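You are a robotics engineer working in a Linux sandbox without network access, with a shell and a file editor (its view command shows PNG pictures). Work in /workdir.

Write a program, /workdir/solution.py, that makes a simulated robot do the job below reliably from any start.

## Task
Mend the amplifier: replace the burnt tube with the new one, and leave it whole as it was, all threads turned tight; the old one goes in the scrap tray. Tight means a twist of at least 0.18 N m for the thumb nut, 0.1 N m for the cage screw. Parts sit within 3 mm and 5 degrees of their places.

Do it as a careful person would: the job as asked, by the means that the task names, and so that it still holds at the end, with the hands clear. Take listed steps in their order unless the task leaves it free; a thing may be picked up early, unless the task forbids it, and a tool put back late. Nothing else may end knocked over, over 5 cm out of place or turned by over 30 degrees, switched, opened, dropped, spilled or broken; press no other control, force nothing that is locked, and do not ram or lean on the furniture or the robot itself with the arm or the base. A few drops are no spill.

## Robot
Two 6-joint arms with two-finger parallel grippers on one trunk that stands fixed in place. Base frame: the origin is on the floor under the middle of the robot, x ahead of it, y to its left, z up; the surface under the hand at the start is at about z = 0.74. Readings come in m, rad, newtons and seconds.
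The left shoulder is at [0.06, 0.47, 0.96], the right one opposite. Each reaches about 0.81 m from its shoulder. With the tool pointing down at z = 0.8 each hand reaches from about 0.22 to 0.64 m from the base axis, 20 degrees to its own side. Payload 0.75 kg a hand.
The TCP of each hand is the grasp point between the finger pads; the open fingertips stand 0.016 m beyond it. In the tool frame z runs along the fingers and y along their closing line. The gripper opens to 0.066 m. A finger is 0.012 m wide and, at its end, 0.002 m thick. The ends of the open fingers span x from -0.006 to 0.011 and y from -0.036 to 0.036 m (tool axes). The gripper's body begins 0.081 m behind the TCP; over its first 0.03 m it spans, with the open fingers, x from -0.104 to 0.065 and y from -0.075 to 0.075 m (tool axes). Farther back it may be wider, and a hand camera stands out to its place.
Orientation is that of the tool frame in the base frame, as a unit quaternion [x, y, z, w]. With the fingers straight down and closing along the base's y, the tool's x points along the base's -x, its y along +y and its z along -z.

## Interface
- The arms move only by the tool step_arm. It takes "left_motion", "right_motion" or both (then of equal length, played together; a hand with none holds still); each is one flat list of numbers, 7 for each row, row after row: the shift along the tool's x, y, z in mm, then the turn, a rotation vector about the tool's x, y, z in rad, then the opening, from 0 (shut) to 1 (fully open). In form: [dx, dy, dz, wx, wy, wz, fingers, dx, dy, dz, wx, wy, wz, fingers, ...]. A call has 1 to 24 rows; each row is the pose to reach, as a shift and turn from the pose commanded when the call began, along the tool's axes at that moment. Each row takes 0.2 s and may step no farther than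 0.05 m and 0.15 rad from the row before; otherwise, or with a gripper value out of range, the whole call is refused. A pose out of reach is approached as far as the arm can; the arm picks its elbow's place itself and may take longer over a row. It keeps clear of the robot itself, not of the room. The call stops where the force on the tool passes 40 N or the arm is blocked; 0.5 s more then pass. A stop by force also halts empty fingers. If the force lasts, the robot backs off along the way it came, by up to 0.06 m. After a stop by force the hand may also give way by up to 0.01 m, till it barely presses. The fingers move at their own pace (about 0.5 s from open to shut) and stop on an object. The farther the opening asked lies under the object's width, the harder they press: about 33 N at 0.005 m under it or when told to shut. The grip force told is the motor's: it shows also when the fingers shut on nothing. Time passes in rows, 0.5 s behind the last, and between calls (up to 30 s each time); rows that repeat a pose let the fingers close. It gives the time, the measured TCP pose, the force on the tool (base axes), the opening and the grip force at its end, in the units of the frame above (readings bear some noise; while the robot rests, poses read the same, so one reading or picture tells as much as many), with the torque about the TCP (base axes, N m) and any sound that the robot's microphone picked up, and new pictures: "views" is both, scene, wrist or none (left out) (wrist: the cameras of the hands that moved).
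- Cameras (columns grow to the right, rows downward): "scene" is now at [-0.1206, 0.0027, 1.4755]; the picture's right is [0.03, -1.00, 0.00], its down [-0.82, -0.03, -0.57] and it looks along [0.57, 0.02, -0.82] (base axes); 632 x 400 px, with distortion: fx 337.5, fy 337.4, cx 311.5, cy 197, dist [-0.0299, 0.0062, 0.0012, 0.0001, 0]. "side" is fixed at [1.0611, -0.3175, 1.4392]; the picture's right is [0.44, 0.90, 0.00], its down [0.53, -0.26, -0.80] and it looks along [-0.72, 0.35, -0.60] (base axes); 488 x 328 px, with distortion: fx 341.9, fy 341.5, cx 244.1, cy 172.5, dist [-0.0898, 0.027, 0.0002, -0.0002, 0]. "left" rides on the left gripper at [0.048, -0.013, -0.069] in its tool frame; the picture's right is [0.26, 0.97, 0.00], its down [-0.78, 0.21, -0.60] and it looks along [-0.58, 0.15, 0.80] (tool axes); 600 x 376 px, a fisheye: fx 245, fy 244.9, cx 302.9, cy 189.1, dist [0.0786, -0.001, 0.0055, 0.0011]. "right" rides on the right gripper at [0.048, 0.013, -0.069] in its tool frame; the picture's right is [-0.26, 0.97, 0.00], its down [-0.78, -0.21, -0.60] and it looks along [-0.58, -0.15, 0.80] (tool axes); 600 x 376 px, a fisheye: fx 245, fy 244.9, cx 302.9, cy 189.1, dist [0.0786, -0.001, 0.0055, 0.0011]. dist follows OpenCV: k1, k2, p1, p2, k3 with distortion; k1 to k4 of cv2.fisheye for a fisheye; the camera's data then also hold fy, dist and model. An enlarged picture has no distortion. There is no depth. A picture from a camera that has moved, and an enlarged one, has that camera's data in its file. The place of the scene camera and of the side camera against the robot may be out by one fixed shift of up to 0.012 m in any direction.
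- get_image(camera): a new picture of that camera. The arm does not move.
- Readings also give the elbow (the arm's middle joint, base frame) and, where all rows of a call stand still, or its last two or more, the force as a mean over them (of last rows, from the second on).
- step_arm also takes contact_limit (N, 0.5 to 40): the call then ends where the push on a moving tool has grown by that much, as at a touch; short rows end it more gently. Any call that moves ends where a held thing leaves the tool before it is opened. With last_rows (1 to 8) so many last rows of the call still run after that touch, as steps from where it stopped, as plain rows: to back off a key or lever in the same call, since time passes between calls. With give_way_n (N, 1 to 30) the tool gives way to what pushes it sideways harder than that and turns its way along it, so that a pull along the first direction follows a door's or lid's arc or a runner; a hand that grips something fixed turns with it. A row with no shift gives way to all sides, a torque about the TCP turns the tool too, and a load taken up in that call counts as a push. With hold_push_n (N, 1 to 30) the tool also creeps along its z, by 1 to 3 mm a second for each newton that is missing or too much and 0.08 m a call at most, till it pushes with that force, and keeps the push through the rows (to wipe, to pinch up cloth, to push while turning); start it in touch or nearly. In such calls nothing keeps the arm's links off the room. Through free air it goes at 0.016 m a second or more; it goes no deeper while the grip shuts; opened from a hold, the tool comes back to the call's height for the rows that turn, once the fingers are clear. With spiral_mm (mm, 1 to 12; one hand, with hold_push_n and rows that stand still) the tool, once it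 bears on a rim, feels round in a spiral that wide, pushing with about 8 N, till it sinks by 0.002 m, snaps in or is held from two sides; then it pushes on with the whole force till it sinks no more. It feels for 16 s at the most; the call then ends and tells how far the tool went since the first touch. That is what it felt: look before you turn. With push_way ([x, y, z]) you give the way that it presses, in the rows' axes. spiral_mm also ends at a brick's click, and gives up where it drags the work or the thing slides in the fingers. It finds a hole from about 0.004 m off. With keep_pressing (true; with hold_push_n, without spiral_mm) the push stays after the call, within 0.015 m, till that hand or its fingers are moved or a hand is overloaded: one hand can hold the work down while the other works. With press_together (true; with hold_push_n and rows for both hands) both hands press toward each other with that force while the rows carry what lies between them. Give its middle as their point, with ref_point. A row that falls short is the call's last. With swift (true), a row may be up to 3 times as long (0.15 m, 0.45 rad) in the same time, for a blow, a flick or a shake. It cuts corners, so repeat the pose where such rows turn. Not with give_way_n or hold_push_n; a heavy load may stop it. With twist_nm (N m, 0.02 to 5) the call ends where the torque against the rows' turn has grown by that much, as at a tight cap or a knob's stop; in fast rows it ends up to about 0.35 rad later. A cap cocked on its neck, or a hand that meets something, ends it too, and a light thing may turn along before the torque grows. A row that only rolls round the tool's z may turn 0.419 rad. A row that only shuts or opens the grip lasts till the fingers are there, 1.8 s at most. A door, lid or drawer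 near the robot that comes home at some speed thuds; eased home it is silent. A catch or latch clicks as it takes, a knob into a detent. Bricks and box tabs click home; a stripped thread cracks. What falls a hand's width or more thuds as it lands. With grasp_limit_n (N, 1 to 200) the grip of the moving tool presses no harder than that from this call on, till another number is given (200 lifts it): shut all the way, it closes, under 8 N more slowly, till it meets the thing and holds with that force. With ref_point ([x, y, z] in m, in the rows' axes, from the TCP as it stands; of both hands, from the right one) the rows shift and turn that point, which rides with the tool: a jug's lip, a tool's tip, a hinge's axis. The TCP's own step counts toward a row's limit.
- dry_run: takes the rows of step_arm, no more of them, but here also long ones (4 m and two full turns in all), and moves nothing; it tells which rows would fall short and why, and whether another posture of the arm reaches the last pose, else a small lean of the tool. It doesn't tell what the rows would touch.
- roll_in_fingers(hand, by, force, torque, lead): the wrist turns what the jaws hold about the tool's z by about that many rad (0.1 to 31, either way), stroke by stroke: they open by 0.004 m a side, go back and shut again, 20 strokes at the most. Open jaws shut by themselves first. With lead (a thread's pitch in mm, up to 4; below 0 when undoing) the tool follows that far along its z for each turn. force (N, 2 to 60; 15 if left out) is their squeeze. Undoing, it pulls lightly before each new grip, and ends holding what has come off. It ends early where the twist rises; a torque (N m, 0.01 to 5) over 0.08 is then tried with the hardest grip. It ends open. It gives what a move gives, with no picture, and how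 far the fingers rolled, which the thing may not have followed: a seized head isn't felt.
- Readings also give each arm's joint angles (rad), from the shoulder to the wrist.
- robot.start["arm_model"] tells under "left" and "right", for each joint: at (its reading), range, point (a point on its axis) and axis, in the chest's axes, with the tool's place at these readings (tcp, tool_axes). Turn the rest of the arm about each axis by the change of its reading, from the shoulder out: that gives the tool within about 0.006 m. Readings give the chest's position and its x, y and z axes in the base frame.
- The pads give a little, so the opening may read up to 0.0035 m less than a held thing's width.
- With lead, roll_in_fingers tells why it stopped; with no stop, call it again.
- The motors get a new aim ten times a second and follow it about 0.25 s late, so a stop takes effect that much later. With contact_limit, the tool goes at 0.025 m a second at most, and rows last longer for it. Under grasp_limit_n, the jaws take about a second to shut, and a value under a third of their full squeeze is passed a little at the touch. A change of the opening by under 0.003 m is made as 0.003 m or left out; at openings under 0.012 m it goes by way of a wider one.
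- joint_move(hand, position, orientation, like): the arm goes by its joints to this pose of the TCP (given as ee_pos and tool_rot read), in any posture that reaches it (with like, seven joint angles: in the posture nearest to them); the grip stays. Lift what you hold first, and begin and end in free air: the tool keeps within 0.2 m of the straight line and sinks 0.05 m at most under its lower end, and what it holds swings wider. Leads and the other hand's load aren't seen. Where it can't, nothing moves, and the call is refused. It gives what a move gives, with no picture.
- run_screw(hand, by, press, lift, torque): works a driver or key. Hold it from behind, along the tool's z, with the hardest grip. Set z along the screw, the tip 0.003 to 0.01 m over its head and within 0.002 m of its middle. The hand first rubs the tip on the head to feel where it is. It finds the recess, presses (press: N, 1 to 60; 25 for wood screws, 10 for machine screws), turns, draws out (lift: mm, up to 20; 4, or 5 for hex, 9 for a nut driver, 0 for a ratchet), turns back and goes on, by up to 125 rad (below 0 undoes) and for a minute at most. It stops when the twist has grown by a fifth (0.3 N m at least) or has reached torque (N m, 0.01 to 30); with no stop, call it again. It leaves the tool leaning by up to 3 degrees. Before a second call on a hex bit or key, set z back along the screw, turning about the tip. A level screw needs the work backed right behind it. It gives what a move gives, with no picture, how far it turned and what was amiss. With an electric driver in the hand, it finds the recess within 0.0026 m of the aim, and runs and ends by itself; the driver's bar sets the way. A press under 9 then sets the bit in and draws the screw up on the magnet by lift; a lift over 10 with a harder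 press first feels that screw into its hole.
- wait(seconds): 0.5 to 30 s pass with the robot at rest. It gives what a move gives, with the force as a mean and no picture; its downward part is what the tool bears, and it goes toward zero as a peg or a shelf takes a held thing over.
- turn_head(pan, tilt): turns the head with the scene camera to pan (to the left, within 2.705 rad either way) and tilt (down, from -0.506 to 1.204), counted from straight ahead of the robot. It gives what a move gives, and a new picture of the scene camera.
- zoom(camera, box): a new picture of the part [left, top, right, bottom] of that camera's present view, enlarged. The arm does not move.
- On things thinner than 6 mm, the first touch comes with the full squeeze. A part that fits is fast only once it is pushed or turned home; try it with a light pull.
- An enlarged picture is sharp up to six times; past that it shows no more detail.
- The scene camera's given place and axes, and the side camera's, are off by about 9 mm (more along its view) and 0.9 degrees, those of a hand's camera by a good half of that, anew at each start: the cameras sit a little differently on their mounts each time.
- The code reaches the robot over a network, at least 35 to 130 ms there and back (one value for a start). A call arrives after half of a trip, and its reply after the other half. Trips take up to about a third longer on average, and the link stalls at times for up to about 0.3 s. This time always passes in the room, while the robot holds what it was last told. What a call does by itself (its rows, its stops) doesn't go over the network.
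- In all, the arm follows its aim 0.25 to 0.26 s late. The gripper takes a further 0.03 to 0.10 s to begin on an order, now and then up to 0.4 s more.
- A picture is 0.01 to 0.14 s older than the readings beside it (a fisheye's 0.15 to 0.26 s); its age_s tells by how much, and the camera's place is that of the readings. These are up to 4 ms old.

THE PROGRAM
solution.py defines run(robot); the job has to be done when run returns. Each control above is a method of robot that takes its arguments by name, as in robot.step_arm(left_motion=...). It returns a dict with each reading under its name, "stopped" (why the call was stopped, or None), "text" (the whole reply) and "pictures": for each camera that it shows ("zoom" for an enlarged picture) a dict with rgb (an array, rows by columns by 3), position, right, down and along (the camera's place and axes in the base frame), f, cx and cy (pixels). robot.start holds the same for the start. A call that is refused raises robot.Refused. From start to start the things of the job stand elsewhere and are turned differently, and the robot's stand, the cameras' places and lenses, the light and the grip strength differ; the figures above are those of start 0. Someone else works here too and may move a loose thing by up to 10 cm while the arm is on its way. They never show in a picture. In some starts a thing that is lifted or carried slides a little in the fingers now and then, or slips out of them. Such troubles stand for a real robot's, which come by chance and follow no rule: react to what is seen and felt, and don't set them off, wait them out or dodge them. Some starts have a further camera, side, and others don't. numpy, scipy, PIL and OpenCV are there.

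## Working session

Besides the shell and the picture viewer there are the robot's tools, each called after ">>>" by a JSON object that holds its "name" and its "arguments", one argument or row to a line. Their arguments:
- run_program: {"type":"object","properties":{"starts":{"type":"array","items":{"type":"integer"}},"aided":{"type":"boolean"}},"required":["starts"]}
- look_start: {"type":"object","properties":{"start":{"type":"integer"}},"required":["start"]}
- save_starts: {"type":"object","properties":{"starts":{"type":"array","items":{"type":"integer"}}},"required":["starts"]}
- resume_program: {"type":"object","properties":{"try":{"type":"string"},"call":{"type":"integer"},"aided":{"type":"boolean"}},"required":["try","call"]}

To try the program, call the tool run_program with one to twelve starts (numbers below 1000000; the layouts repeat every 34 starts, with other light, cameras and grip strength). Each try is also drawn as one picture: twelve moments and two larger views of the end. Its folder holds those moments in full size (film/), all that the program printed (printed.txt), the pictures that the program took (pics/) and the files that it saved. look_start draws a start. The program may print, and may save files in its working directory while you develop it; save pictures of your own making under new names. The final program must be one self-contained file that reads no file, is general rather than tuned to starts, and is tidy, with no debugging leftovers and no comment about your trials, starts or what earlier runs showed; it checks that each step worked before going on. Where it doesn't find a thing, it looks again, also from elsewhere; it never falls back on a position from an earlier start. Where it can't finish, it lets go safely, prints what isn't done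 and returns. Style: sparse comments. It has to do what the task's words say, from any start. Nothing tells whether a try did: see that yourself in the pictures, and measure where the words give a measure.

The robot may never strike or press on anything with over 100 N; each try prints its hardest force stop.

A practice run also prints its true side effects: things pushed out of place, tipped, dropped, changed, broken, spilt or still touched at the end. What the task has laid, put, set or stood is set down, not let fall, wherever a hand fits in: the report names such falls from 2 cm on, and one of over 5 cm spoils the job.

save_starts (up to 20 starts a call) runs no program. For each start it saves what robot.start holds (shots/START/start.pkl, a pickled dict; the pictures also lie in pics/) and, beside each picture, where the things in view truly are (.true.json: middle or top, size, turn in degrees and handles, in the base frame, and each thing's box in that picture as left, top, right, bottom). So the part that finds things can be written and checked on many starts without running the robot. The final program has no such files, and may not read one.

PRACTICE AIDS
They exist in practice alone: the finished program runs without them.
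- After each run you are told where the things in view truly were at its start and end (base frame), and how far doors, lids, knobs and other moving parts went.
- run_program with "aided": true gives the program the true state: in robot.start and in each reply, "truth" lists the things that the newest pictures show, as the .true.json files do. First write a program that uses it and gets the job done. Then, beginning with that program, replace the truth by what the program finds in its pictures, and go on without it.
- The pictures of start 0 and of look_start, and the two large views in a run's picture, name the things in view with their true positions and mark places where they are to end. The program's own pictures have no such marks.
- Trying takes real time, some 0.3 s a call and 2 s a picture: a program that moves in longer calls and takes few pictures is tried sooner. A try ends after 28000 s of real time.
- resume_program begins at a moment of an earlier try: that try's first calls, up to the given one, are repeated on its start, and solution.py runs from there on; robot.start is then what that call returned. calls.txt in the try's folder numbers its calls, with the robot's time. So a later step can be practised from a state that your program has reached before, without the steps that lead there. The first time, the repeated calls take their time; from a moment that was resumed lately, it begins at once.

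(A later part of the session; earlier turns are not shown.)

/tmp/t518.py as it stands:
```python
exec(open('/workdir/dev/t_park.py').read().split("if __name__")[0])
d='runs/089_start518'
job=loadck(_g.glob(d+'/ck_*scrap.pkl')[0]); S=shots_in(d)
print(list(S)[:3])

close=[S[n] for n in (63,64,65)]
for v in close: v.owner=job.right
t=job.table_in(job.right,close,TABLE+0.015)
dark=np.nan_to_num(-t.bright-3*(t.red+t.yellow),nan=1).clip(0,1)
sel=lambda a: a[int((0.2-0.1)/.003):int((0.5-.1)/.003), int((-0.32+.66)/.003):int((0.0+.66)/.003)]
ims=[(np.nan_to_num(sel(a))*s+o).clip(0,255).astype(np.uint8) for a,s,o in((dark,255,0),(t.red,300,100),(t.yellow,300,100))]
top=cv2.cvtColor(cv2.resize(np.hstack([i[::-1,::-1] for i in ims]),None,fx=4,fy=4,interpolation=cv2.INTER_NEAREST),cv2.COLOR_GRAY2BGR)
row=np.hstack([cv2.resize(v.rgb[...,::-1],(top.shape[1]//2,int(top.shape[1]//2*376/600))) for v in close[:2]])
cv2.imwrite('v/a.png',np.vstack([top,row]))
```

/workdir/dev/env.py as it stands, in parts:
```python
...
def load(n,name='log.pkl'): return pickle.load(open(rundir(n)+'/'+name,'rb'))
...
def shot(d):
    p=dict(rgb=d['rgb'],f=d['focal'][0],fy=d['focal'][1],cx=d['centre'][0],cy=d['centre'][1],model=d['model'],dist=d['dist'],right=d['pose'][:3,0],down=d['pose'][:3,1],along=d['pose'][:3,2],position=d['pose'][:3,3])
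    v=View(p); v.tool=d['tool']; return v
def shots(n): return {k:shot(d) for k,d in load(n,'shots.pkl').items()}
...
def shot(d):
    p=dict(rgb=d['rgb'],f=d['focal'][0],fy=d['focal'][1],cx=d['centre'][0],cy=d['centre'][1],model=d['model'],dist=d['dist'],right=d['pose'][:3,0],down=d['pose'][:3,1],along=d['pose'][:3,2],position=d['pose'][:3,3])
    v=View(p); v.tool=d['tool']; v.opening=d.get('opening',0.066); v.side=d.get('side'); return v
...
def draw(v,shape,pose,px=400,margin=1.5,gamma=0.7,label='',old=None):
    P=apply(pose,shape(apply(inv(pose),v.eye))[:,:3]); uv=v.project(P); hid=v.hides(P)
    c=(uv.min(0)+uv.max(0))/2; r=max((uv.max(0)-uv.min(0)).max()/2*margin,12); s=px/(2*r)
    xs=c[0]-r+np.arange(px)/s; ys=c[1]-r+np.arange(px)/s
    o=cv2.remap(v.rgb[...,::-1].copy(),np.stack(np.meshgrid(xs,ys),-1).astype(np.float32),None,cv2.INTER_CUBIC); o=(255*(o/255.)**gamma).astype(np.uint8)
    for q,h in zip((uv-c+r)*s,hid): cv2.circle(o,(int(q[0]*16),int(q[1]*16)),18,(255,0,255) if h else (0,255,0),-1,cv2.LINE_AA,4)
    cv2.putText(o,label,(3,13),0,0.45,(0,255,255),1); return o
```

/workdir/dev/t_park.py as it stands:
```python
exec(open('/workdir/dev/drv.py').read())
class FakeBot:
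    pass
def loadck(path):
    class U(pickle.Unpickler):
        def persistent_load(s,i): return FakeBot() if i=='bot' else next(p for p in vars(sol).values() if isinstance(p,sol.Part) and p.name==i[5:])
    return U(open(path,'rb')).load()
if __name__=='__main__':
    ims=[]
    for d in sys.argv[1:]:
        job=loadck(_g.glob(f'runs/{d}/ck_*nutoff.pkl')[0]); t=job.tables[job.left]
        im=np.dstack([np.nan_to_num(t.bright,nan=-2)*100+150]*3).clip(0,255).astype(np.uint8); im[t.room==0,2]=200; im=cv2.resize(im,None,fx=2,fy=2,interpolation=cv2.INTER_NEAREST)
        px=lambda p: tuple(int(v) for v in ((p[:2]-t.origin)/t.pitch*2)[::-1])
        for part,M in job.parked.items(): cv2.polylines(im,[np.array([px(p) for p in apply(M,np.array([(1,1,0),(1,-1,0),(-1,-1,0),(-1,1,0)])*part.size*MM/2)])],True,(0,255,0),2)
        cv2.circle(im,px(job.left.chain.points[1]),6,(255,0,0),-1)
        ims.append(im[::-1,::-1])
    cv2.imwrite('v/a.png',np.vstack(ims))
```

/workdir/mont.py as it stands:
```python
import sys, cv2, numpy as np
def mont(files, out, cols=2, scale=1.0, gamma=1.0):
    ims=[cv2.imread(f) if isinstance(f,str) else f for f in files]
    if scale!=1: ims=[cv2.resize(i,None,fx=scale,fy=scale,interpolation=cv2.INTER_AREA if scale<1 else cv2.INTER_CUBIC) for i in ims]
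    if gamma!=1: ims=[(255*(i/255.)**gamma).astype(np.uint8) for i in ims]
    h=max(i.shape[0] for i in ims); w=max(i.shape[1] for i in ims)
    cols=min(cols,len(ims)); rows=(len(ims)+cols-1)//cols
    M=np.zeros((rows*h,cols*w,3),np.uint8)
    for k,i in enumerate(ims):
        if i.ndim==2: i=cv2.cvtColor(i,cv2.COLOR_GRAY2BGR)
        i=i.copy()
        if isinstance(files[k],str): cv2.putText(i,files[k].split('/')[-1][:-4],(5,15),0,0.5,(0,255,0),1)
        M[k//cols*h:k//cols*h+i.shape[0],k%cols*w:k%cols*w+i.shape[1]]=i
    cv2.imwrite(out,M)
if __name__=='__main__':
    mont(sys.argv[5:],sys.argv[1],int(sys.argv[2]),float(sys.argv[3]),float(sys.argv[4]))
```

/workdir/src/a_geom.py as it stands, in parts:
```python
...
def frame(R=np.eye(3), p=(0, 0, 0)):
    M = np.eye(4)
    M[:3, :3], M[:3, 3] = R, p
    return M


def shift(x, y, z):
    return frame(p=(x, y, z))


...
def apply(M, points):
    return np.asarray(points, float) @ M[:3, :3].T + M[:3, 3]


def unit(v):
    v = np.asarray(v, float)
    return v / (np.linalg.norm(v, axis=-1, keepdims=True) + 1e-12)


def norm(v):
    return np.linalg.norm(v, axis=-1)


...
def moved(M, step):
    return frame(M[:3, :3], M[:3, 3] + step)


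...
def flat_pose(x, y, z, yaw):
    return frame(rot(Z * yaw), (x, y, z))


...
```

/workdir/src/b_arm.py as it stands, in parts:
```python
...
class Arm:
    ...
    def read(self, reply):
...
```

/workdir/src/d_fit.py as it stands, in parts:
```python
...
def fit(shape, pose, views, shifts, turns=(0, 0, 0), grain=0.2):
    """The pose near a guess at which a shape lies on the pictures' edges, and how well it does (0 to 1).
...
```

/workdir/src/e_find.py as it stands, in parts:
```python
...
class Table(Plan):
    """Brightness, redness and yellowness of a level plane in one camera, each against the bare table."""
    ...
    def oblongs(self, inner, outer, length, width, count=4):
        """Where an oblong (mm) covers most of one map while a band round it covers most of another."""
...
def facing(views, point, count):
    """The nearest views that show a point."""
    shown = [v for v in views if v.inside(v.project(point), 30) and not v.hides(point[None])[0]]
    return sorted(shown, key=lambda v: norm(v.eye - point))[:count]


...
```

View /workdir/v/a.png

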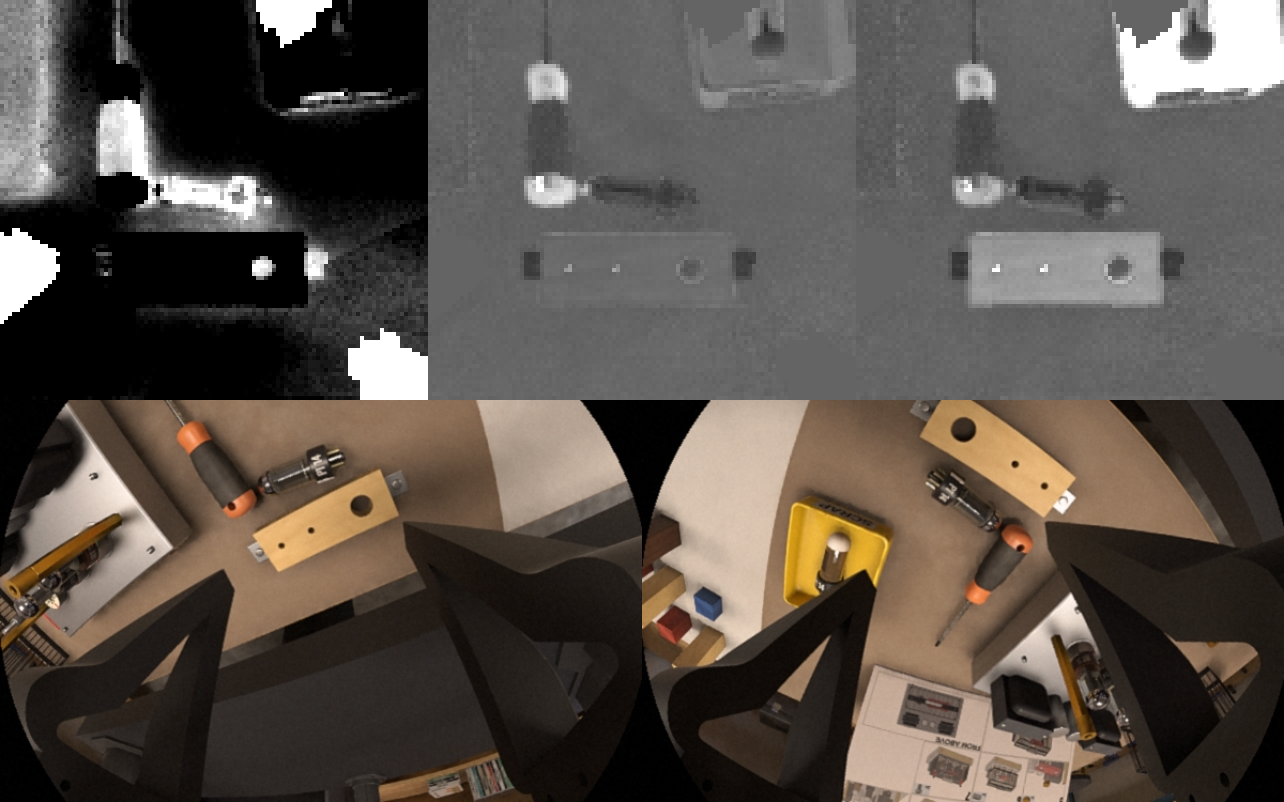

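```bash
cd /workdir; cat >> /tmp/t518.py <<'E'
F=pickle.load(open(d+'/fits.pkl','rb'))
ims=[]
for n in (1195,1196,1197):
    f=F[n]; print(n,f['guess'][:3,3],f['guess'][:3,2],'->',f['pose'][:3,3],f['pose'][:3,2],f['merit'])
f=F[1195]
ims+= [draw(v,tube_shape,f['guess'],300) for v in close[:2]]+[draw(v,tube_shape,F[1196]['pose'],300) for v in close[:2]]
best=[]
for yaw in (80,85,90,95):
  for y in (-0.2,-0.192):
    M=flat_pose(0.341,y,0.757,np.radians(yaw))@frame(rot(Y*1.66))
    P,m=fit(tube_shape,M,close,(3,3,4),(4,3,0),0.7); print(yaw,y,P[:3,3],P[:3,2],round(m,2), t.at(np.nan_to_num(t.red),apply(P,np.outer(np.linspace(-0.012,0.078,30),Z)))[-6:]); best.append((m,P))
P=max(best,key=lambda b:b[0])[1]
cv2.imwrite('v/a.png',np.vstack([np.hstack(ims),np.hstack([draw(v,tube_shape,P,300) for v in close+[S[66]]])]))
E
rm -f v/a.png; python /tmp/t518.py; cat src/d_fit.py | sed -n 1,121p
```

```text
[0, 1, 2]
1195 [ 0.3405 -0.1997  0.7579] [ 0.2578  0.9621 -0.0891] -> [ 0.3378 -0.188   0.7592] [-0.0474  0.9969 -0.0621] 0.3101131848566601
1196 [ 0.3378 -0.188   0.7592] [-0.0474  0.9969 -0.0621] -> [ 0.3388 -0.1854  0.7595] [-0.0853  0.9945 -0.0601] 0.3048729211257875
1197 [ 0.3575 -0.1363  0.7579] [-0.2578 -0.9621 -0.0891] -> [ 0.3564 -0.115   0.7588] [-0.0717 -0.9938 -0.0854] 0.31913120253969257
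80 -0.2 [ 0.336  -0.203   0.7585] [ 0.1378  0.9873 -0.0795] 0.3 [-0.0234 -0.0492 -0.0577  0.0089 -0.0266  0.0108]
80 -0.192 [ 0.3366 -0.193   0.7589] [ 0.1624  0.9834 -0.0813] 0.24 [-0.0175 -0.037   0.0108  0.0201  0.0049  0.0163]
85 -0.2 [ 0.3366 -0.2033  0.7585] [ 0.0873  0.993  -0.0799] 0.28 [-0.0097 -0.0191 -0.0066 -0.0031 -0.0002  0.0006]
85 -0.192 [ 0.338  -0.1905  0.7577] [ 0.0749  0.9935 -0.0861] 0.25 [ 0.0001 -0.0024 -0.0061 -0.0161 -0.0142 -0.0074]
90 -0.2 [ 0.3375 -0.2041  0.7592] [-0.0464  0.9968 -0.0653] 0.31 [-0.0133 -0.0096 -0.0083 -0.0038 -0.0174 -0.0104]
90 -0.192 [ 0.3383 -0.1906  0.7571] [-0.0352  0.997  -0.0685] 0.26 [-0.0107 -0.0084 -0.0169 -0.0112 -0.0115 -0.0133]
95 -0.2 [ 0.3378 -0.2044  0.7591] [-0.0667  0.9952 -0.0721] 0.32 [-0.0146 -0.0104 -0.0084 -0.0044 -0.0145 -0.0135]
95 -0.192 [ 0.3395 -0.1881  0.7586] [-0.09    0.9931 -0.0756] 0.28 [-0.0091 -0.0163 -0.0074 -0.01   -0.0142 -0.0101]


# ---------------------------------------------------------------- fitting outlines to pictures

# Colour of the inner side of an edge against its outer side; ANY takes every edge.
ANY, LIGHT, DARK = np.zeros(3), np.ones(3) / 3, -np.ones(3) / 3
RED, YELLOW = np.array([1.0, -0.7, -0.3]), np.array([0.3, 0.7, -1.0])


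def marks(points, along, outward, tone):
    """Rows of point (given in mm), direction, outward side and tone."""
    return np.hstack(np.broadcast_arrays(np.asarray(points) * MM, along, outward, tone))


def ring(radius, z, tone=ANY, centre=(0, 0), facing=None, count=36):
    """A circle about z; with facing, only the half toward that direction."""
    angles = np.arange(count) * 2 * np.pi / count
    out = np.c_[np.cos(angles), np.sin(angles), np.zeros(count)]
    if facing is not None:
        out = out[out @ unit(facing * [1, 1, 0]) > 0.15]
    return marks(out * radius + [*centre, z], np.cross(Z, out), out, tone)


def edge(a, b, outward=Z, tone=ANY, count=10):
    return marks(np.linspace(a, b, count), unit(np.subtract(b, a)), outward, tone)


def oblong(length, width, z, tone=ANY, centre=(0, 0), count=14):
    corner = lambda i, j: np.array([centre[0] + i * length / 2, centre[1] + j * width / 2, z])
    short = max(3, int(count * width / length))
    return np.vstack([edge(corner(-0.94, s), corner(0.94, s), s * Y, tone, count) for s in (1, -1)]
                     + [edge(corner(s, -0.85), corner(s, 0.85), s * X, tone, short) for s in (1, -1)])


def walls(radius, low, high, eye, tone=ANY, count=8):
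    """The two outlines of a cylinder about z."""
    half = np.arccos(min(0.99, radius * MM / norm(eye[:2])))
    sides = [level(heading(eye) + s * half) for s in (1, -1)]
    return np.vstack([edge(out * radius + Z * low, out * radius + Z * high, out, tone, count) for out in sides])


def dome(radius, z, eye, tone=ANY, count=28):
    """The outline of the upper half of a ball."""
    sight = eye / MM - Z * z
    near = radius / norm(sight)
    rim = ring(1 / MM, 0, count=count)[:, :3] @ rot(swing(Z, sight)).T
    out = rim * np.sqrt(1 - near ** 2) + unit(sight) * near
    return marks(out * radius + Z * z, np.cross(unit(sight), rim), rim, tone)[out[:, 2] > -0.05]


def slopes(view, blur):
    """Steps of log colour along columns and rows."""
    blur = 2 ** (np.round(2 * np.log2(max(blur, 1.0))) / 2)
    if blur not in view.cache:
        shrink = max(1, int(blur / 2))
        image = np.log(view.rgb.astype(np.float32) + 14)
        height, width = np.array(image.shape[:2]) // shrink
        image = cv2.resize(image[:height * shrink, :width * shrink], (width, height), interpolation=cv2.INTER_AREA)
        image = cv2.GaussianBlur(image, None, blur / shrink) * np.float32(2.5 * blur / shrink / 8)
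        view.cache = {blur: (shrink, cv2.Sobel(image, -1, 1, 0), cv2.Sobel(image, -1, 0, 1))}
    return view.cache[blur]


def profiles(shape, pose, view, blur, offsets):
    """Edge strength across each mark of a shape, and how far a twist of the pose moves the mark."""
    eye = apply(inv(pose), view.eye)
    rows = shape(eye)
    points, tone = rows[:, :3], rows[:, 9:]
    see = lambda p: view.project(apply(pose, p))
    uv = see(points)
    along = unit(see(points + 1e-5 * rows[:, 3:6]) - uv)
    across = along[:, ::-1] * [1, -1]
    across *= np.where(((see(points + 1e-5 * rows[:, 6:9]) - uv) * across).sum(1) < 0, -1, 1)[:, None]
    scale = view.focal[0] / norm(points - eye)
    J = np.stack([((see(points + 1e-5 * e) - uv) * across).sum(1) for e in np.eye(3)], 1) / 1e-5 / scale[:, None]
    J = np.c_[J, np.cross(points, J)]
    spots = uv[:, None] + across[:, None] * (scale[:, None] * offsets)[..., None]
    shrink, *images = slopes(view, blur * np.median(scale))
    gx, gy = (view.sample(image, (spots + 0.5) / shrink - 0.5) for image in images)
    normal, skew = (gx * d[:, :1, None] + gy * d[:, 1:, None] for d in (-across, along))
    toned = np.einsum('nkc,nc->nk', normal, tone) - np.abs(np.einsum('nkc,nc->nk', skew, tone))
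    strength = np.where(tone.any(1)[:, None], toned, (norm(normal) - norm(skew)) / 1.7).clip(0)
    shown = view.inside(uv) & ~view.hides(apply(pose, points))
    return (strength / (strength + 0.12) * view.inside(spots))[shown], J[shown]


def fit(shape, pose, views, shifts, turns=(0, 0, 0), grain=0.2):
    """The pose near a guess at which a shape lies on the pictures' edges, and how well it does (0 to 1).

    The search goes as far as shifts (mm) and turns (degrees) along the shape's own axes.
    """
    limits = np.r_[np.multiply(shifts, MM), np.radians(turns)]
    size = norm(shape(apply(inv(pose), views[0].eye))[:, :3]).max()
    levers = np.array([1, 1, 1, size, size, size])
    random, total, spread = np.random.default_rng(0), np.zeros(6), limits.copy()
    blur = max((spread * levers).max() / 10, grain * MM)
    for last in range(20):
        step = blur / 2
        count = int(min(norm(spread * levers) / step, 40)) + 2
        found = [profiles(shape, pose, v, blur, np.arange(-count, count + 1) * step) for v in views]
        strength, J = (np.concatenate(part) for part in zip(*found))
        if len(J) < 12:
            return pose, 0.0
        table, base = strength.ravel().astype(np.float32), np.arange(len(J)) * (2 * count + 1)

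        def merit(twists):
            at = np.clip(twists @ J.T / step + count, 0, 2 * count - 1e-3).astype(np.float32)
            index = at.astype(int)
            part = at - index
            return (table[base + index] * (1 - part) + table[base + index + 1] * part).mean(1)

        twists = np.vstack([np.zeros(6), random.uniform(-1, 1, (250 * np.count_nonzero(limits), 6)) * spread])
        for noise in (0.3, 0.2, 0.12, 0.07, 0.04, 0.02):
            cost = 0.015 * (((total + twists) / (limits + 1e-12)) ** 2).sum(1) - merit(twists)
            best = twists[np.argsort(cost)[:20]]
            twists = np.vstack([best, np.repeat(best, 15, 0) + noise * spread * random.normal(size=(300, 6))])
        pose, total = pose @ frame(rot(best[0, 3:]), best[0, :3]), total + best[0]
        if blur <= grain * MM and last:
            return pose, float(merit(best[:1])[0])
        spread = np.minimum(limits, 4 * blur / levers)
        blur = max(blur / 2, grain * MM)
```

View /workdir/v/a.png

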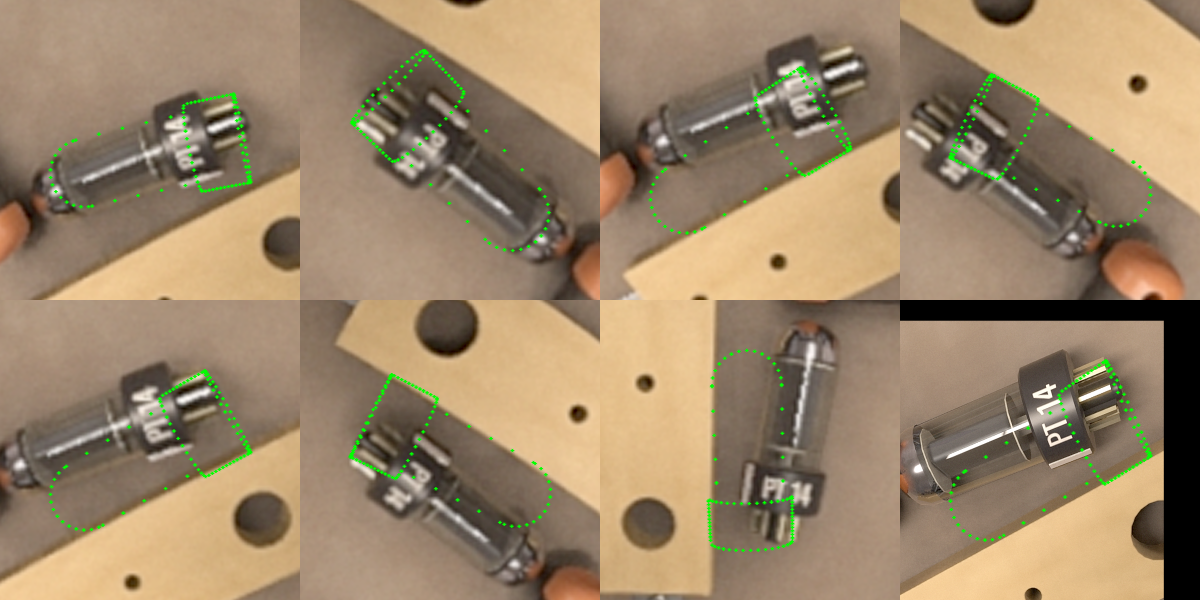

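```bash
cd /workdir; cat > /tmp/t518b.py <<'E'
exec(open('/tmp/t518.py').read().split("F=pickle.load")[0])
best=[]
for yaw in (76,80,84):
  for x in (0.341,0.344):
    M=flat_pose(x,-0.188,0.757,np.radians(yaw))@frame(rot(Y*1.66))
    P,m=fit(tube_shape,M,close,(2,2,3),(2,2,0),0.7); print(yaw,x,P[:3,3],P[:3,2],round(m,2), round(fit(tube_shape,P,[S[66]],(2,2,2),(2,2,0),0.3)[1],2), t.at(np.nan_to_num(t.red),apply(P,np.outer(np.linspace(-0.012,0.078,30),Z)))[-6:]); best.append((m,P))
P=max(best,key=lambda b:b[0])[1]
cv2.imwrite('v/a.png',np.hstack([draw(v,tube_shape,P,300) for v in close+[S[66]]]))
E
rm -f v/a.png; python /tmp/t518b.py; ls dev/*.py
```

```text
[0, 1, 2]
76 0.341 [ 0.3407 -0.1883  0.7571] [ 0.2427  0.965  -0.0994] 0.18 0.19 [-0.117  -0.0325  0.1405  0.1828  0.0604  0.1268]
76 0.344 [ 0.346  -0.1901  0.7575] [ 0.2234  0.9718 -0.0757] 0.35 0.29 [-0.0914 -0.0781 -0.0439  0.0329 -0.017  -0.0252]
80 0.341 [ 0.3376 -0.1886  0.7576] [ 0.1525  0.9855 -0.074 ] 0.23 0.23 [-0.008   0.0193  0.0085  0.0001  0.0138  0.1995]
80 0.344 [ 0.3465 -0.1906  0.7574] [ 0.1759  0.9804 -0.0885] 0.37 0.39 [-0.1455 -0.1002  0.0431  0.1758  0.0254  0.0347]
84 0.341 [ 0.3382 -0.1861  0.7574] [ 0.0794  0.9921 -0.0969] 0.24 0.24 [-0.0018 -0.0112 -0.0141 -0.015   0.0093  0.0722]
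84 0.344 [ 0.3469 -0.1908  0.7574] [ 0.1369  0.9876 -0.0765] 0.39 0.39 [-0.1259 -0.0856  0.0871  0.2741  0.1292  0.1629]
dev/aimchk.py
dev/ba.py
dev/base.py
dev/cg.py
dev/cg2.py
dev/design.py
dev/drv.py
dev/env.py
dev/fa.py
dev/fb.py
dev/fit.py
dev/fric.py
dev/fric2.py
dev/ft.py
dev/ft2.py
dev/key.py
dev/key2.py
dev/lag.py
dev/lay.py
dev/lean.py
dev/ll.py
dev/m1.py
dev/p1.py
dev/pk.py
dev/pr.py
dev/sfm.py
dev/sol_dev.py
dev/t1.py
dev/t_a.py
dev/t_cagefit.py
dev/t_cal.py
dev/t_carry.py
dev/t_heads.py
dev/t_leaf.py
dev/t_lean.py
dev/t_ncc.py
dev/t_ncc2.py
dev/t_park.py
dev/t_park2.py
dev/t_park3.py
dev/t_seat.py
dev/t_sh.py
dev/t_sh2.py
dev/tm.py
dev/tm2.py
```

View /workdir/v/a.png

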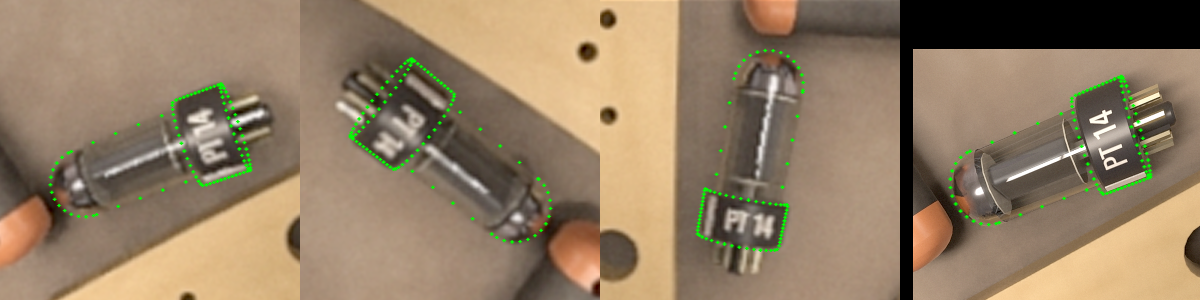

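```bash
cd /workdir; cat > dev/t_tube.py <<'E'
exec(open('/workdir/dev/t_park.py').read().split("if __name__")[0])
def collect():
    cases=[]
    for d in sorted(_g.glob('runs/0[6-9]*_start*')):
        cks=_g.glob(d+'/ck_*scrap.pkl')
        if not (cks and os.path.exists(d+'/fits.pkl') and os.path.exists(d+'/shots.pkl')): continue
        try: job=loadck(cks[0])
        except Exception as e: print(d,'no ck',e); continue
        F=pickle.load(open(d+'/fits.pkl','rb')); F=list(F.values()) if isinstance(F,dict) else F
        T=[f for f in F if f['name']=='tube_shape' and f['pose'][2,3]<0.8]
        S=pickle.load(open(d+'/shots.pkl','rb'))
        for i,f in enumerate(T):
            if len(f['views'])==1 and i:
                prev=[g for g in T[:i] if np.allclose(g['pose'],f['guess'])]
                if not prev or prev[-1]['merit']+f['merit']<0.68: continue
                z=f['views'][0]; ids=[z-3,z-2,z-1]
                if not all(k in S for k in ids): continue
                cases.append(dict(run=d[5:],amp=job.amp,tint=job.tables[job.right].tint,views=[S[k] for k in ids],sharp=S[z],pose=f['pose'],merit=prev[-1]['merit'],m2=f['merit']))
        if d.endswith('089_start518'):
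            P=flat_pose(0.3469,-0.1908,0.7574,np.radians(82))@frame(rot(Y*1.66)); seen=set()
            for f in T:
                v=tuple(sorted(f['views']))
                if len(v)==3 and v[2]-v[0]==2 and v not in seen and norm(S[v[0]]['pose'][:2,3]-(0.35,-0.16))<0.11:
                    seen.add(v); cases.append(dict(run=d[5:]+str(v[0]),amp=job.amp,tint=job.tables[job.right].tint,views=[S[k] for k in v],sharp=None,pose=P,merit=0,m2=0))
    pickle.dump(cases,open('/tmp/tube_cases.pkl','wb'))
    for c in cases: print(c['run'],c['pose'][:3,3].round(3),round(c['pose'][2,2],2),round(c['merit'],2),round(c['m2'],2))
if __name__=='__main__': collect()
E
python dev/t_tube.py 2>&1 | tail -80; sed -n '/def table_in/,/def spot_part/p' src/g_job.py; grep -n "def hides" -B2 -A14 src/*.py; grep -n "def keep\|SHOTS\[" dev/drv.py
```

```text
065_start219 [0.308 0.059 0.756] -0.08 0.55 0.49
065_start263 [0.246 0.088 0.756] -0.1 0.5 0.49
065_start287 [ 0.336 -0.2    0.759] 1.0 0.69 0.73
065_start287 [0.306 0.059 0.757] -0.06 0.51 0.48
065_start299 [ 0.199 -0.009  0.757] -0.05 0.52 0.47
065_start299 [ 0.596 -0.331  0.753] -0.01 0.48 0.48
080_start344 [ 0.307 -0.004  0.755] -0.1 0.49 0.46
080_start351 [ 0.26  -0.096  0.756] -0.08 0.51 0.55
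080_start352 [ 0.303 -0.127  0.755] -0.06 0.48 0.42
080_start355 [ 0.336 -0.2    0.76 ] 1.0 0.72 0.74
080_start355 [0.305 0.057 0.757] -0.06 0.56 0.48
080_start358 [ 0.34  -0.378  0.757] -0.07 0.47 0.39
080_start360 [ 0.312 -0.198  0.756] -0.11 0.55 0.45
080_start364 [ 0.325 -0.246  0.755] -0.04 0.5 0.53
080_start367 [ 0.199 -0.009  0.757] -0.07 0.5 0.46
080_start367 [ 0.591 -0.331  0.755] -0.09 0.46 0.38
080_start405 [ 0.407 -0.017  0.754] -0.06 0.45 0.42
081_start351 [ 0.26  -0.096  0.756] -0.09 0.51 0.54
081_start351 [ 0.212 -0.182  0.756] -0.07 0.51 0.43
081_start351 [ 0.53  -0.298  0.756] -0.04 0.43 0.42
081_start358 [ 0.34  -0.378  0.755] -0.03 0.47 0.44
081_start367 [ 0.199 -0.009  0.757] -0.07 0.49 0.45
081_start367 [ 0.592 -0.333  0.755] -0.06 0.44 0.36
081_start373 [ 0.336 -0.204  0.755] -0.08 0.44 0.38
081_start405 [ 0.407 -0.016  0.752] -0.09 0.46 0.42
081_start405 [0.414 0.001 0.753] -0.1 0.41 0.42
081_start405 [0.289 0.108 0.754] -0.1 0.43 0.41
081_start405 [0.29  0.108 0.753] -0.08 0.41 0.42
081_start405 [0.289 0.11  0.759] -0.12 0.37 0.37
081_start405 [0.303 0.121 0.759] -0.06 0.44 0.39
081_start414 [ 0.231 -0.32   0.757] -0.07 0.4 0.33
081_start414 [ 0.231 -0.319  0.755] -0.08 0.41 0.36
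081_start414 [ 0.231 -0.32   0.756] -0.09 0.41 0.33
081_start414 [ 0.232 -0.319  0.754] -0.08 0.41 0.36
081_start416 [ 0.349 -0.194  0.753] -0.08 0.39 0.52
081_start418 [ 0.272 -0.412  0.753] -0.03 0.47 0.48
081_start421 [ 0.258 -0.344  0.755] -0.1 0.4 0.45
081_start424 [ 0.37  -0.34   0.756] -0.08 0.45 0.47
081_start425 [ 0.365 -0.334  0.755] -0.05 0.46 0.5
081_start427 [ 0.343 -0.333  0.754] -0.05 0.51 0.51
088_start442 [ 0.299 -0.042  0.755] -0.09 0.43 0.49
088_start443 [ 0.33  -0.364  0.756] -0.03 0.41 0.46
088_start450 [ 0.349 -0.192  0.753] -0.04 0.42 0.34
088_start451 [ 0.235 -0.069  0.757] -0.1 0.49 0.5
088_start452 [ 0.274 -0.412  0.756] -0.05 0.49 0.47
088_start453 [ 0.261 -0.096  0.757] -0.1 0.53 0.54
088_start457 [ 0.336 -0.201  0.76 ] 1.0 0.72 0.73
088_start457 [ 0.337 -0.202  0.761] 1.0 0.73 0.77
088_start457 [0.308 0.043 0.756] -0.06 0.55 0.51
088_start460 [ 0.34  -0.378  0.757] -0.08 0.5 0.43
088_start467 [0.247 0.088 0.756] -0.08 0.51 0.52
088_start473 [ 0.406 -0.016  0.752] -0.06 0.46 0.5
088_start490 [ 0.362 -0.072  0.756] -0.06 0.49 0.48
089_start511 [ 0.33  -0.363  0.756] -0.05 0.47 0.49
089_start514 [ 0.307 -0.001  0.755] -0.09 0.43 0.45
089_start518 [ 0.348 -0.191  0.752] -0.09 0.41 0.34
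089_start518 [ 0.369 -0.299  0.753] -0.03 0.47 0.48
089_start51863 [ 0.347 -0.191  0.757] -0.09 0 0
089_start51895 [ 0.347 -0.191  0.757] -0.09 0 0
089_start518109 [ 0.347 -0.191  0.757] -0.09 0 0
089_start518157 [ 0.347 -0.191  0.757] -0.09 0 0
089_start518173 [ 0.347 -0.191  0.757] -0.09 0 0
089_start518226 [ 0.347 -0.191  0.757] -0.09 0 0
089_start518240 [ 0.347 -0.191  0.757] -0.09 0 0
089_start518277 [ 0.347 -0.191  0.757] -0.09 0 0
089_start518287 [ 0.347 -0.191  0.757] -0.09 0 0
089_start518290 [ 0.347 -0.191  0.757] -0.09 0 0
089_start518293 [ 0.347 -0.191  0.757] -0.09 0 0
089_start518303 [ 0.347 -0.191  0.757] -0.09 0 0
089_start519 [ 0.234 -0.067  0.755] -0.1 0.48 0.5
089_start521 [ 0.261 -0.097  0.756] -0.09 0.51 0.55
089_start524 [ 0.361 -0.071  0.754] -0.07 0.5 0.47
089_start525 [ 0.335 -0.201  0.759] 1.0 0.68 0.72
089_start525 [0.306 0.041 0.757] -0.07 0.5 0.47
089_start531 [ 0.267 -0.233  0.758] -0.12 0.41 0.51
089_start537 [ 0.199 -0.01   0.756] -0.05 0.51 0.45
089_start537 [ 0.597 -0.331  0.754] -0.05 0.46 0.5
089_start541 [ 0.408 -0.016  0.754] -0.07 0.47 0.46
089_start555 [ 0.261 -0.095  0.757] -0.09 0.54 0.54
089_start558 [ 0.362 -0.071  0.753] -0.07 0.49 0.45
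    def table_in(self, arm, views, z):
        return Table(views, self.amp[arm], z, self.tables[arm].tint)

    def spot_part(self, part, views):
src/a_geom.py-207-        return cv2.cvtColor(self.rgb, cv2.COLOR_RGB2GRAY).astype(np.float32)
src/a_geom.py-208-
src/a_geom.py:209:    def hides(self, points):
src/a_geom.py-210-        """Which points the camera's own fingers, or a tube in them, stand in front of."""
src/a_geom.py-211-        if self.tool is None:
src/a_geom.py-212-            return np.zeros(len(points), bool)
src/a_geom.py-213-        eye, points = apply(inv(self.tool), self.eye), apply(inv(self.tool), points)
src/a_geom.py-214-        way = points - eye
src/a_geom.py-215-        share = np.minimum(np.linspace(0.03, 0.16, 44) / norm(way)[:, None], 0.99)
src/a_geom.py-216-        samples = eye + way[:, None] * share[..., None]
src/a_geom.py-217-        hidden = in_fingers(samples, self.opening)
src/a_geom.py-218-        if self.tube is not None:
src/a_geom.py-219-            samples = apply(inv(self.tube), samples)
src/a_geom.py-220-            hidden |= (norm(samples[..., :2]) < 0.018) & (np.abs(samples[..., 2] - 0.031) < 0.046)
src/a_geom.py-221-        return hidden.any(1)
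src/a_geom.py-222-
src/a_geom.py-223-    @cached_property
```

```bash
cd /workdir; sed -i 's/amp=job.amp,/amp=job.amp[job.right],/g' dev/t_tube.py; python dev/t_tube.py >/dev/null; grep -n "def shot\b\|def shot(" -A6 dev/env.py | tail -12; cat > dev/t_tube2.py <<'E'
exec(open('/workdir/dev/env.py').read())
cases=pickle.load(open('/tmp/tube_cases.pkl','rb'))
def variant(table,views,allowed,kind):
    dark = np.nan_to_num(-table.bright - 3 * (table.red + table.yellow), nan=1).clip(0, 1)
    wide = ndimage.minimum_filter(ndimage.uniform_filter(dark * ~table.amp, 3) > 0.5, 19)
    wide = ndimage.maximum_filter(wide, 21) | ndimage.binary_dilation(table.amp, iterations=4)
    obl=table.oblongs(dark * (allowed & ~wide), np.where(wide, 0.6, 1 - dark), 72, 22)
    lay=lambda M,turn: M @ frame(rot(Z * turn) @ rot(Y * 1.66))
    if kind=='old': guesses=[(lay(M,t)@shift(0,0,-0.033),(5,8,14),(18,6,0)) for M in obl for t in (0,np.pi)]
    if kind=='side': guesses=[(lay(M,t)@shift(0,s,-0.033),(4,4,14),(12,4,0)) for M in obl for t in (0,np.pi) for s in (-0.006,0,0.006)]
    if kind=='yaw': guesses=[(lay(M@shift(0,s,0),t+y)@shift(0,0,-0.033),(4,4,13),(6,4,0)) for M in obl for t in (0,np.pi) for y in (-0.15,0,0.15) for s in (-0.003,0.003)]
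    if kind=='both': guesses=[(lay(M,t)@shift(0,0,-0.033),(5,8,14),(18,6,0)) for M in obl for t in (0,np.pi)]+[(lay(M,t)@shift(0,s,-0.033+a),(4,4,7),(7,4,0)) for M in obl[:2] for t in (0,np.pi) for s in (-0.004,0.004) for a in (-0.006,0.006)]
    guesses += [(moved(M, Z * 0.004), (10, 10, 3), (0, 0, 0)) for M in table.oblongs((table.yellow < 0.06) & allowed, (table.yellow > 0.08) & (table.bright > 0), 24, 24, 2)]
    fits = [fit(tube_shape, fit(tube_shape, M, near, *limits, 1.4)[0], near, *np.multiply(limits, 0.6), 0.7) for M, *limits in guesses if len(near := facing(views, M[:3, 3], 4)) > 1]
    orange = lambda M: (table.at(np.nan_to_num(table.red), apply(M, np.outer(np.linspace(-0.012, 0.078, 30), Z))) > 0.3).sum() > 1
    return [f for f in fits if not orange(f[0])], obl
if __name__=='__main__':
  kinds=sys.argv[1].split(','); part=int(sys.argv[2])
  for c in cases[part::2]:
    views=[shot(v) for v in c['views']]; t=Table(views,c['amp'],TABLE+0.015,c['tint']); mid=apply(c['pose'],Z*0.03)
    allowed=(norm(t.xy-mid[:2])<0.14)&~t.tray; out=f"{c['run']:18s}"
    for kind in kinds:
        t0=time.time(); fits,obl=variant(t,views,allowed,kind)
        err=lambda M: max(norm((apply(M,Z*z)-apply(c['pose'],Z*z))[:2]) for z in (0,0.06))*1000
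        good=max([m for M,m in fits if err(M)<4.5],default=0); bad=max([m for M,m in fits if err(M)>=4.5],default=0)
        out+=f" | {kind} {good:.2f} {bad:.2f} {'  ' if good>bad else 'XX'} {time.time()-t0:.0f}s"
    g=min(obl,key=lambda M: norm((M[:3,3]-mid)[:2]),default=None)
    if g is not None and abs(c['pose'][2,2])<0.5:
        ax=unit(c['pose'][:3,2]*[1,1,0]); dd=g[:3,3]-apply(c['pose'],Z*0.033)
        out+=f" | rank {[k for k,M in enumerate(obl) if M is g][0]} along {dd@ax*1000:.0f} side {dd@np.cross(Z,ax)*1000:.0f} yaw {np.degrees(np.arcsin(np.cross(ax,g[:3,0])[2])*np.sign(ax@g[:3,0])):.0f}"
    print(out,flush=True)
E
export OMP_NUM_THREADS=1 OPENBLAS_NUM_THREADS=1; (timeout 560 python dev/t_tube2.py old,side,both 0 > /tmp/o0 2>&1 & timeout 560 python dev/t_tube2.py old,side,both 1 > /tmp/o1 2>&1; wait); sort /tmp/o0 /tmp/o1
```

```text
33-def shots(n): return {k:shot(d) for k,d in load(n,'shots.pkl').items()}
34-def quick(robot,n=None,anchor=True):
35-    n=start_no() if n is None else n
36-    rb=Rec(robot); now=robot.start; resumed=now['clock']>0
--
89:def shot(d):
90-    p=dict(rgb=d['rgb'],f=d['focal'][0],fy=d['focal'][1],cx=d['centre'][0],cy=d['centre'][1],model=d['model'],dist=d['dist'],right=d['pose'][:3,0],down=d['pose'][:3,1],along=d['pose'][:3,2],position=d['pose'][:3,3])
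91-    v=View(p); v.tool=d['tool']; v.opening=d.get('opening',0.066); v.side=d.get('side'); return v
92-def keep(name,v):
93-    SHOTS[name]=pack(v); return v
94-def runs(n): return sorted(_g.glob(f'/workdir/runs/{n:03d}_*'),key=lambda d:int(d.split('start')[-1]))
95-def shots_in(d): return {k:shot(x) for k,x in pickle.load(open(d+'/shots.pkl','rb')).items()}
065_start103       | old 0.43 0.34    1s | side 0.44 0.35    2s | both 0.43 0.35    2s | rank 0 along -0 side 1 yaw 2
065_start181       | old 0.54 0.36    1s | side 0.54 0.34    2s | both 0.54 0.36    2s | rank 0 along -4 side 2 yaw -0
065_start200       | old 0.46 0.27    1s | side 0.46 0.27    2s | both 0.46 0.27    2s | rank 0 along -2 side -2 yaw -2
065_start200       | old 0.46 0.28    1s | side 0.46 0.28    2s | both 0.46 0.28    2s | rank 0 along -2 side -1 yaw -1
065_start218       | old 0.47 0.33    1s | side 0.47 0.32    2s | both 0.47 0.33    2s | rank 0 along -3 side -2 yaw 4
065_start219       | old 0.55 0.27    1s | side 0.55 0.26    2s | both 0.55 0.27    2s | rank 0 along -1 side -1 yaw -1
065_start219       | old 0.70 0.27    1s | side 0.70 0.27    2s | both 0.70 0.27    2s
065_start263       | old 0.50 0.36    1s | side 0.50 0.31    2s | both 0.50 0.36    2s | rank 0 along -4 side -0 yaw 1
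065_start287       | old 0.51 0.27    1s | side 0.52 0.24    2s | both 0.52 0.27    2s | rank 0 along -1 side 1 yaw -1
065_start287       | old 0.69 0.28    2s | side 0.69 0.29    2s | both 0.69 0.29    2s
065_start299       | old 0.48 0.32    1s | side 0.48 0.33    2s | both 0.48 0.32    2s | rank 0 along -2 side 2 yaw 0
065_start299       | old 0.52 0.28    1s | side 0.53 0.28    2s | both 0.53 0.28    2s | rank 0 along -0 side -2 yaw 0
080_start344       | old 0.49 0.34    1s | side 0.49 0.33    2s | both 0.49 0.34    2s | rank 0 along -4 side 1 yaw 2
080_start351       | old 0.51 0.31    1s | side 0.51 0.32    2s | both 0.51 0.32    2s | rank 0 along -3 side 1 yaw -1
080_start352       | old 0.48 0.32    1s | side 0.48 0.33    2s | both 0.48 0.32    2s | rank 0 along 2 side 1 yaw 3
080_start355       | old 0.56 0.27    1s | side 0.56 0.27    2s | both 0.56 0.27    2s | rank 0 along -3 side -2 yaw -2
080_start355       | old 0.72 0.29    1s | side 0.72 0.29    2s | both 0.72 0.31    2s
080_start358       | old 0.47 0.30    1s | side 0.47 0.30    2s | both 0.47 0.30    2s | rank 0 along -2 side 3 yaw -1
080_start360       | old 0.55 0.36    1s | side 0.56 0.37    2s | both 0.56 0.41    2s | rank 0 along 2 side -1 yaw -0
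080_start364       | old 0.50 0.40    1s | side 0.50 0.40    2s | both 0.50 0.40    2s | rank 0 along 0 side 1 yaw 2
080_start367       | old 0.46 0.29    1s | side 0.46 0.29    2s | both 0.46 0.29    2s | rank 0 along 2 side 3 yaw 7
080_start367       | old 0.50 0.28    1s | side 0.50 0.28    2s | both 0.50 0.28    2s | rank 0 along -1 side -2 yaw 1
080_start405       | old 0.45 0.32    1s | side 0.46 0.31    2s | both 0.45 0.32    2s | rank 0 along 1 side -1 yaw 0
081_start351       | old 0.43 0.26    1s | side 0.44 0.26    2s | both 0.43 0.26    2s | rank 0 along -5 side -0 yaw -5
081_start351       | old 0.51 0.32    1s | side 0.51 0.32    2s | both 0.51 0.32    2s | rank 0 along 2 side 1 yaw -0
081_start351       | old 0.51 0.33    1s | side 0.51 0.31    2s | both 0.51 0.33    2s | rank 0 along 1 side 2 yaw -1
081_start358       | old 0.47 0.31    1s | side 0.48 0.31    2s | both 0.47 0.31    2s | rank 0 along 1 side 2 yaw -1
081_start367       | old 0.44 0.29    1s | side 0.45 0.30    2s | both 0.44 0.29    2s | rank 0 along -0 side 1 yaw 6
081_start367       | old 0.49 0.28    1s | side 0.50 0.28    2s | both 0.50 0.28    2s | rank 0 along -1 side -2 yaw 0
081_start373       | old 0.44 0.33    1s | side 0.45 0.31    2s | both 0.45 0.33    2s | rank 0 along 1 side -1 yaw -1
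081_start405       | old 0.00 0.42 XX 1s | side 0.00 0.42 XX 1s | both 0.00 0.44 XX 1s | rank 2 along 17 side -6 yaw -23
081_start405       | old 0.37 0.33    1s | side 0.38 0.33    2s | both 0.38 0.33    2s | rank 0 along 1 side -7 yaw 2
081_start405       | old 0.41 0.28    1s | side 0.41 0.28    2s | both 0.41 0.28    2s | rank 0 along 0 side 2 yaw -9
081_start405       | old 0.41 0.36    1s | side 0.41 0.39    2s | both 0.41 0.39    1s | rank 0 along -1 side -4 yaw 4
081_start405       | old 0.43 0.36    1s | side 0.43 0.36    2s | both 0.43 0.40    1s | rank 0 along -1 side -4 yaw 4
081_start405       | old 0.46 0.32    1s | side 0.47 0.32    2s | both 0.46 0.32    2s | rank 0 along 1 side -0 yaw 1
081_start414       | old 0.40 0.29    1s | side 0.40 0.32    2s | both 0.40 0.32    2s | rank 0 along 0 side -5 yaw 9
081_start414       | old 0.41 0.27    1s | side 0.40 0.34    2s | both 0.41 0.29    2s | rank 0 along 0 side -5 yaw 10
081_start414       | old 0.41 0.33    1s | side 0.41 0.33    2s | both 0.41 0.33    2s | rank 0 along 0 side -5 yaw 10
081_start414       | old 0.41 0.34    1s | side 0.41 0.34    2s | both 0.41 0.34    2s | rank 0 along 0 side -5 yaw 9
081_start416       | old 0.39 0.35    1s | side 0.39 0.40 XX 2s | both 0.40 0.39    2s | rank 1 along -4 side 1 yaw 2
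081_start418       | old 0.47 0.27    1s | side 0.47 0.37    2s | both 0.47 0.27    2s | rank 0 along -1 side -0 yaw -1
081_start421       | old 0.40 0.28    1s | side 0.40 0.27    2s | both 0.40 0.28    2s | rank 0 along -2 side -2 yaw 2
081_start424       | old 0.45 0.30    1s | side 0.45 0.32    2s | both 0.45 0.30    2s | rank 0 along -1 side 1 yaw 3
081_start425       | old 0.46 0.29    1s | side 0.47 0.30    2s | both 0.47 0.30    2s | rank 0 along -0 side -0 yaw 1
081_start427       | old 0.51 0.31    1s | side 0.51 0.31    2s | both 0.51 0.31    2s | rank 0 along -1 side -2 yaw -1
088_start442       | old 0.43 0.28    1s | side 0.43 0.30    2s | both 0.43 0.30    2s | rank 0 along -1 side 0 yaw 3
088_start443       | old 0.41 0.33    1s | side 0.42 0.33    2s | both 0.42 0.33    2s | rank 0 along -1 side 1 yaw 2
088_start450       | old 0.42 0.27    1s | side 0.42 0.27    2s | both 0.42 0.27    2s | rank 0 along -6 side -1 yaw 0
088_start451       | old 0.49 0.34    1s | side 0.49 0.34    2s | both 0.49 0.34    2s | rank 0 along -1 side -1 yaw -1
088_start452       | old 0.49 0.29    1s | side 0.49 0.28    2s | both 0.49 0.29    2s | rank 0 along -2 side 1 yaw 4
088_start453       | old 0.53 0.36    1s | side 0.54 0.35    2s | both 0.56 0.36    2s | rank 0 along -4 side 2 yaw 5
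088_start457       | old 0.55 0.26    1s | side 0.55 0.25    2s | both 0.56 0.26    2s | rank 0 along -2 side -1 yaw 0
088_start457       | old 0.72 0.28    1s | side 0.72 0.27    2s | both 0.72 0.28    2s
088_start457       | old 0.73 0.26    1s | side 0.73 0.26    2s | both 0.73 0.28    2s
088_start460       | old 0.50 0.31    1s | side 0.50 0.32    2s | both 0.50 0.31    2s | rank 0 along 1 side 3 yaw -1
088_start467       | old 0.51 0.36    1s | side 0.51 0.33    2s | both 0.51 0.36    2s | rank 0 along -4 side -1 yaw 0
088_start473       | old 0.46 0.30    1s | side 0.46 0.30    2s | both 0.46 0.30    2s | rank 0 along -2 side 2 yaw -0
088_start490       | old 0.49 0.31    1s | side 0.49 0.32    2s | both 0.49 0.31    2s | rank 0 along -4 side -1 yaw 3
089_start511       | old 0.47 0.33    1s | side 0.48 0.33    2s | both 0.48 0.33    2s | rank 0 along -0 side 1 yaw 2
089_start514       | old 0.43 0.27    1s | side 0.43 0.28    2s | both 0.43 0.27    2s | rank 0 along -5 side -0 yaw 5
089_start518       | old 0.41 0.31    1s | side 0.42 0.32    2s | both 0.42 0.33    2s | rank 0 along -6 side 0 yaw 3
089_start518       | old 0.47 0.32    1s | side 0.46 0.32    2s | both 0.47 0.32    2s | rank 0 along 2 side 3 yaw 1
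089_start518109    | old 0.00 0.29 XX 1s | side 0.41 0.33    2s | both 0.41 0.30    2s | rank 0 along -10 side 1 yaw -7
089_start518157    | old 0.00 0.29 XX 1s | side 0.42 0.31    2s | both 0.42 0.31    2s | rank 0 along -10 side 1 yaw -7
089_start518173    | old 0.00 0.31 XX 1s | side 0.41 0.30    2s | both 0.41 0.31    2s | rank 0 along -7 side 2 yaw -7
089_start518226    | old 0.00 0.31 XX 1s | side 0.42 0.32    2s | both 0.40 0.33    2s | rank 0 along -10 side 1 yaw -7
089_start518240    | old 0.00 0.30 XX 1s | side 0.41 0.32    2s | both 0.40 0.35    2s | rank 0 along -10 side 1 yaw -7
089_start518277    | old 0.00 0.32 XX 1s | side 0.46 0.32    2s | both 0.43 0.32    2s | rank 1 along -10 side 1 yaw -7
089_start518287    | old 0.00 0.30 XX 1s | side 0.42 0.33    2s | both 0.41 0.34    2s | rank 0 along -10 side 1 yaw -7
089_start518290    | old 0.00 0.32 XX 1s | side 0.42 0.38    2s | both 0.00 0.32 XX 2s | rank 1 along -13 side 1 yaw -12
089_start518293    | old 0.00 0.28 XX 1s | side 0.40 0.31    2s | both 0.41 0.31    2s | rank 0 along -10 side 1 yaw -7
089_start518303    | old 0.41 0.31    1s | side 0.42 0.32    2s | both 0.42 0.33    2s | rank 0 along -7 side -1 yaw 3
089_start51863     | old 0.00 0.30 XX 1s | side 0.41 0.32    2s | both 0.41 0.30    2s | rank 0 along -10 side 1 yaw -7
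089_start51895     | old 0.00 0.30 XX 1s | side 0.43 0.34    2s | both 0.43 0.34    2s | rank 0 along -10 side 1 yaw -7
089_start519       | old 0.48 0.31    1s | side 0.48 0.31    2s | both 0.48 0.31    2s | rank 0 along -3 side -1 yaw -2
089_start521       | old 0.51 0.37    1s | side 0.52 0.33    2s | both 0.52 0.37    2s | rank 0 along -4 side 2 yaw -0
089_start524       | old 0.50 0.31    1s | side 0.50 0.31    2s | both 0.50 0.31    2s | rank 0 along -5 side 0 yaw 3
089_start525       | old 0.50 0.26    1s | side 0.50 0.26    2s | both 0.50 0.26    2s | rank 0 along -1 side 1 yaw -0
089_start525       | old 0.68 0.26    1s | side 0.68 0.27    2s | both 0.68 0.27    2s
089_start531       | old 0.41 0.32    1s | side 0.43 0.31    2s | both 0.42 0.32    2s | rank 0 along -2 side -2 yaw 7
089_start537       | old 0.46 0.33    1s | side 0.46 0.32    2s | both 0.46 0.33    2s | rank 0 along -1 side 2 yaw -0
089_start537       | old 0.51 0.28    1s | side 0.52 0.28    2s | both 0.52 0.28    2s | rank 0 along -1 side -1 yaw 0
089_start541       | old 0.47 0.32    1s | side 0.47 0.32    2s | both 0.47 0.32    2s | rank 0 along 2 side -1 yaw -0
089_start555       | old 0.54 0.32    1s | side 0.55 0.36    2s | both 0.55 0.36    2s | rank 0 along -1 side 2 yaw -0
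089_start558       | old 0.49 0.35    1s | side 0.49 0.34    2s | both 0.49 0.35    2s | rank 0 along -4 side -2 yaw 4
```

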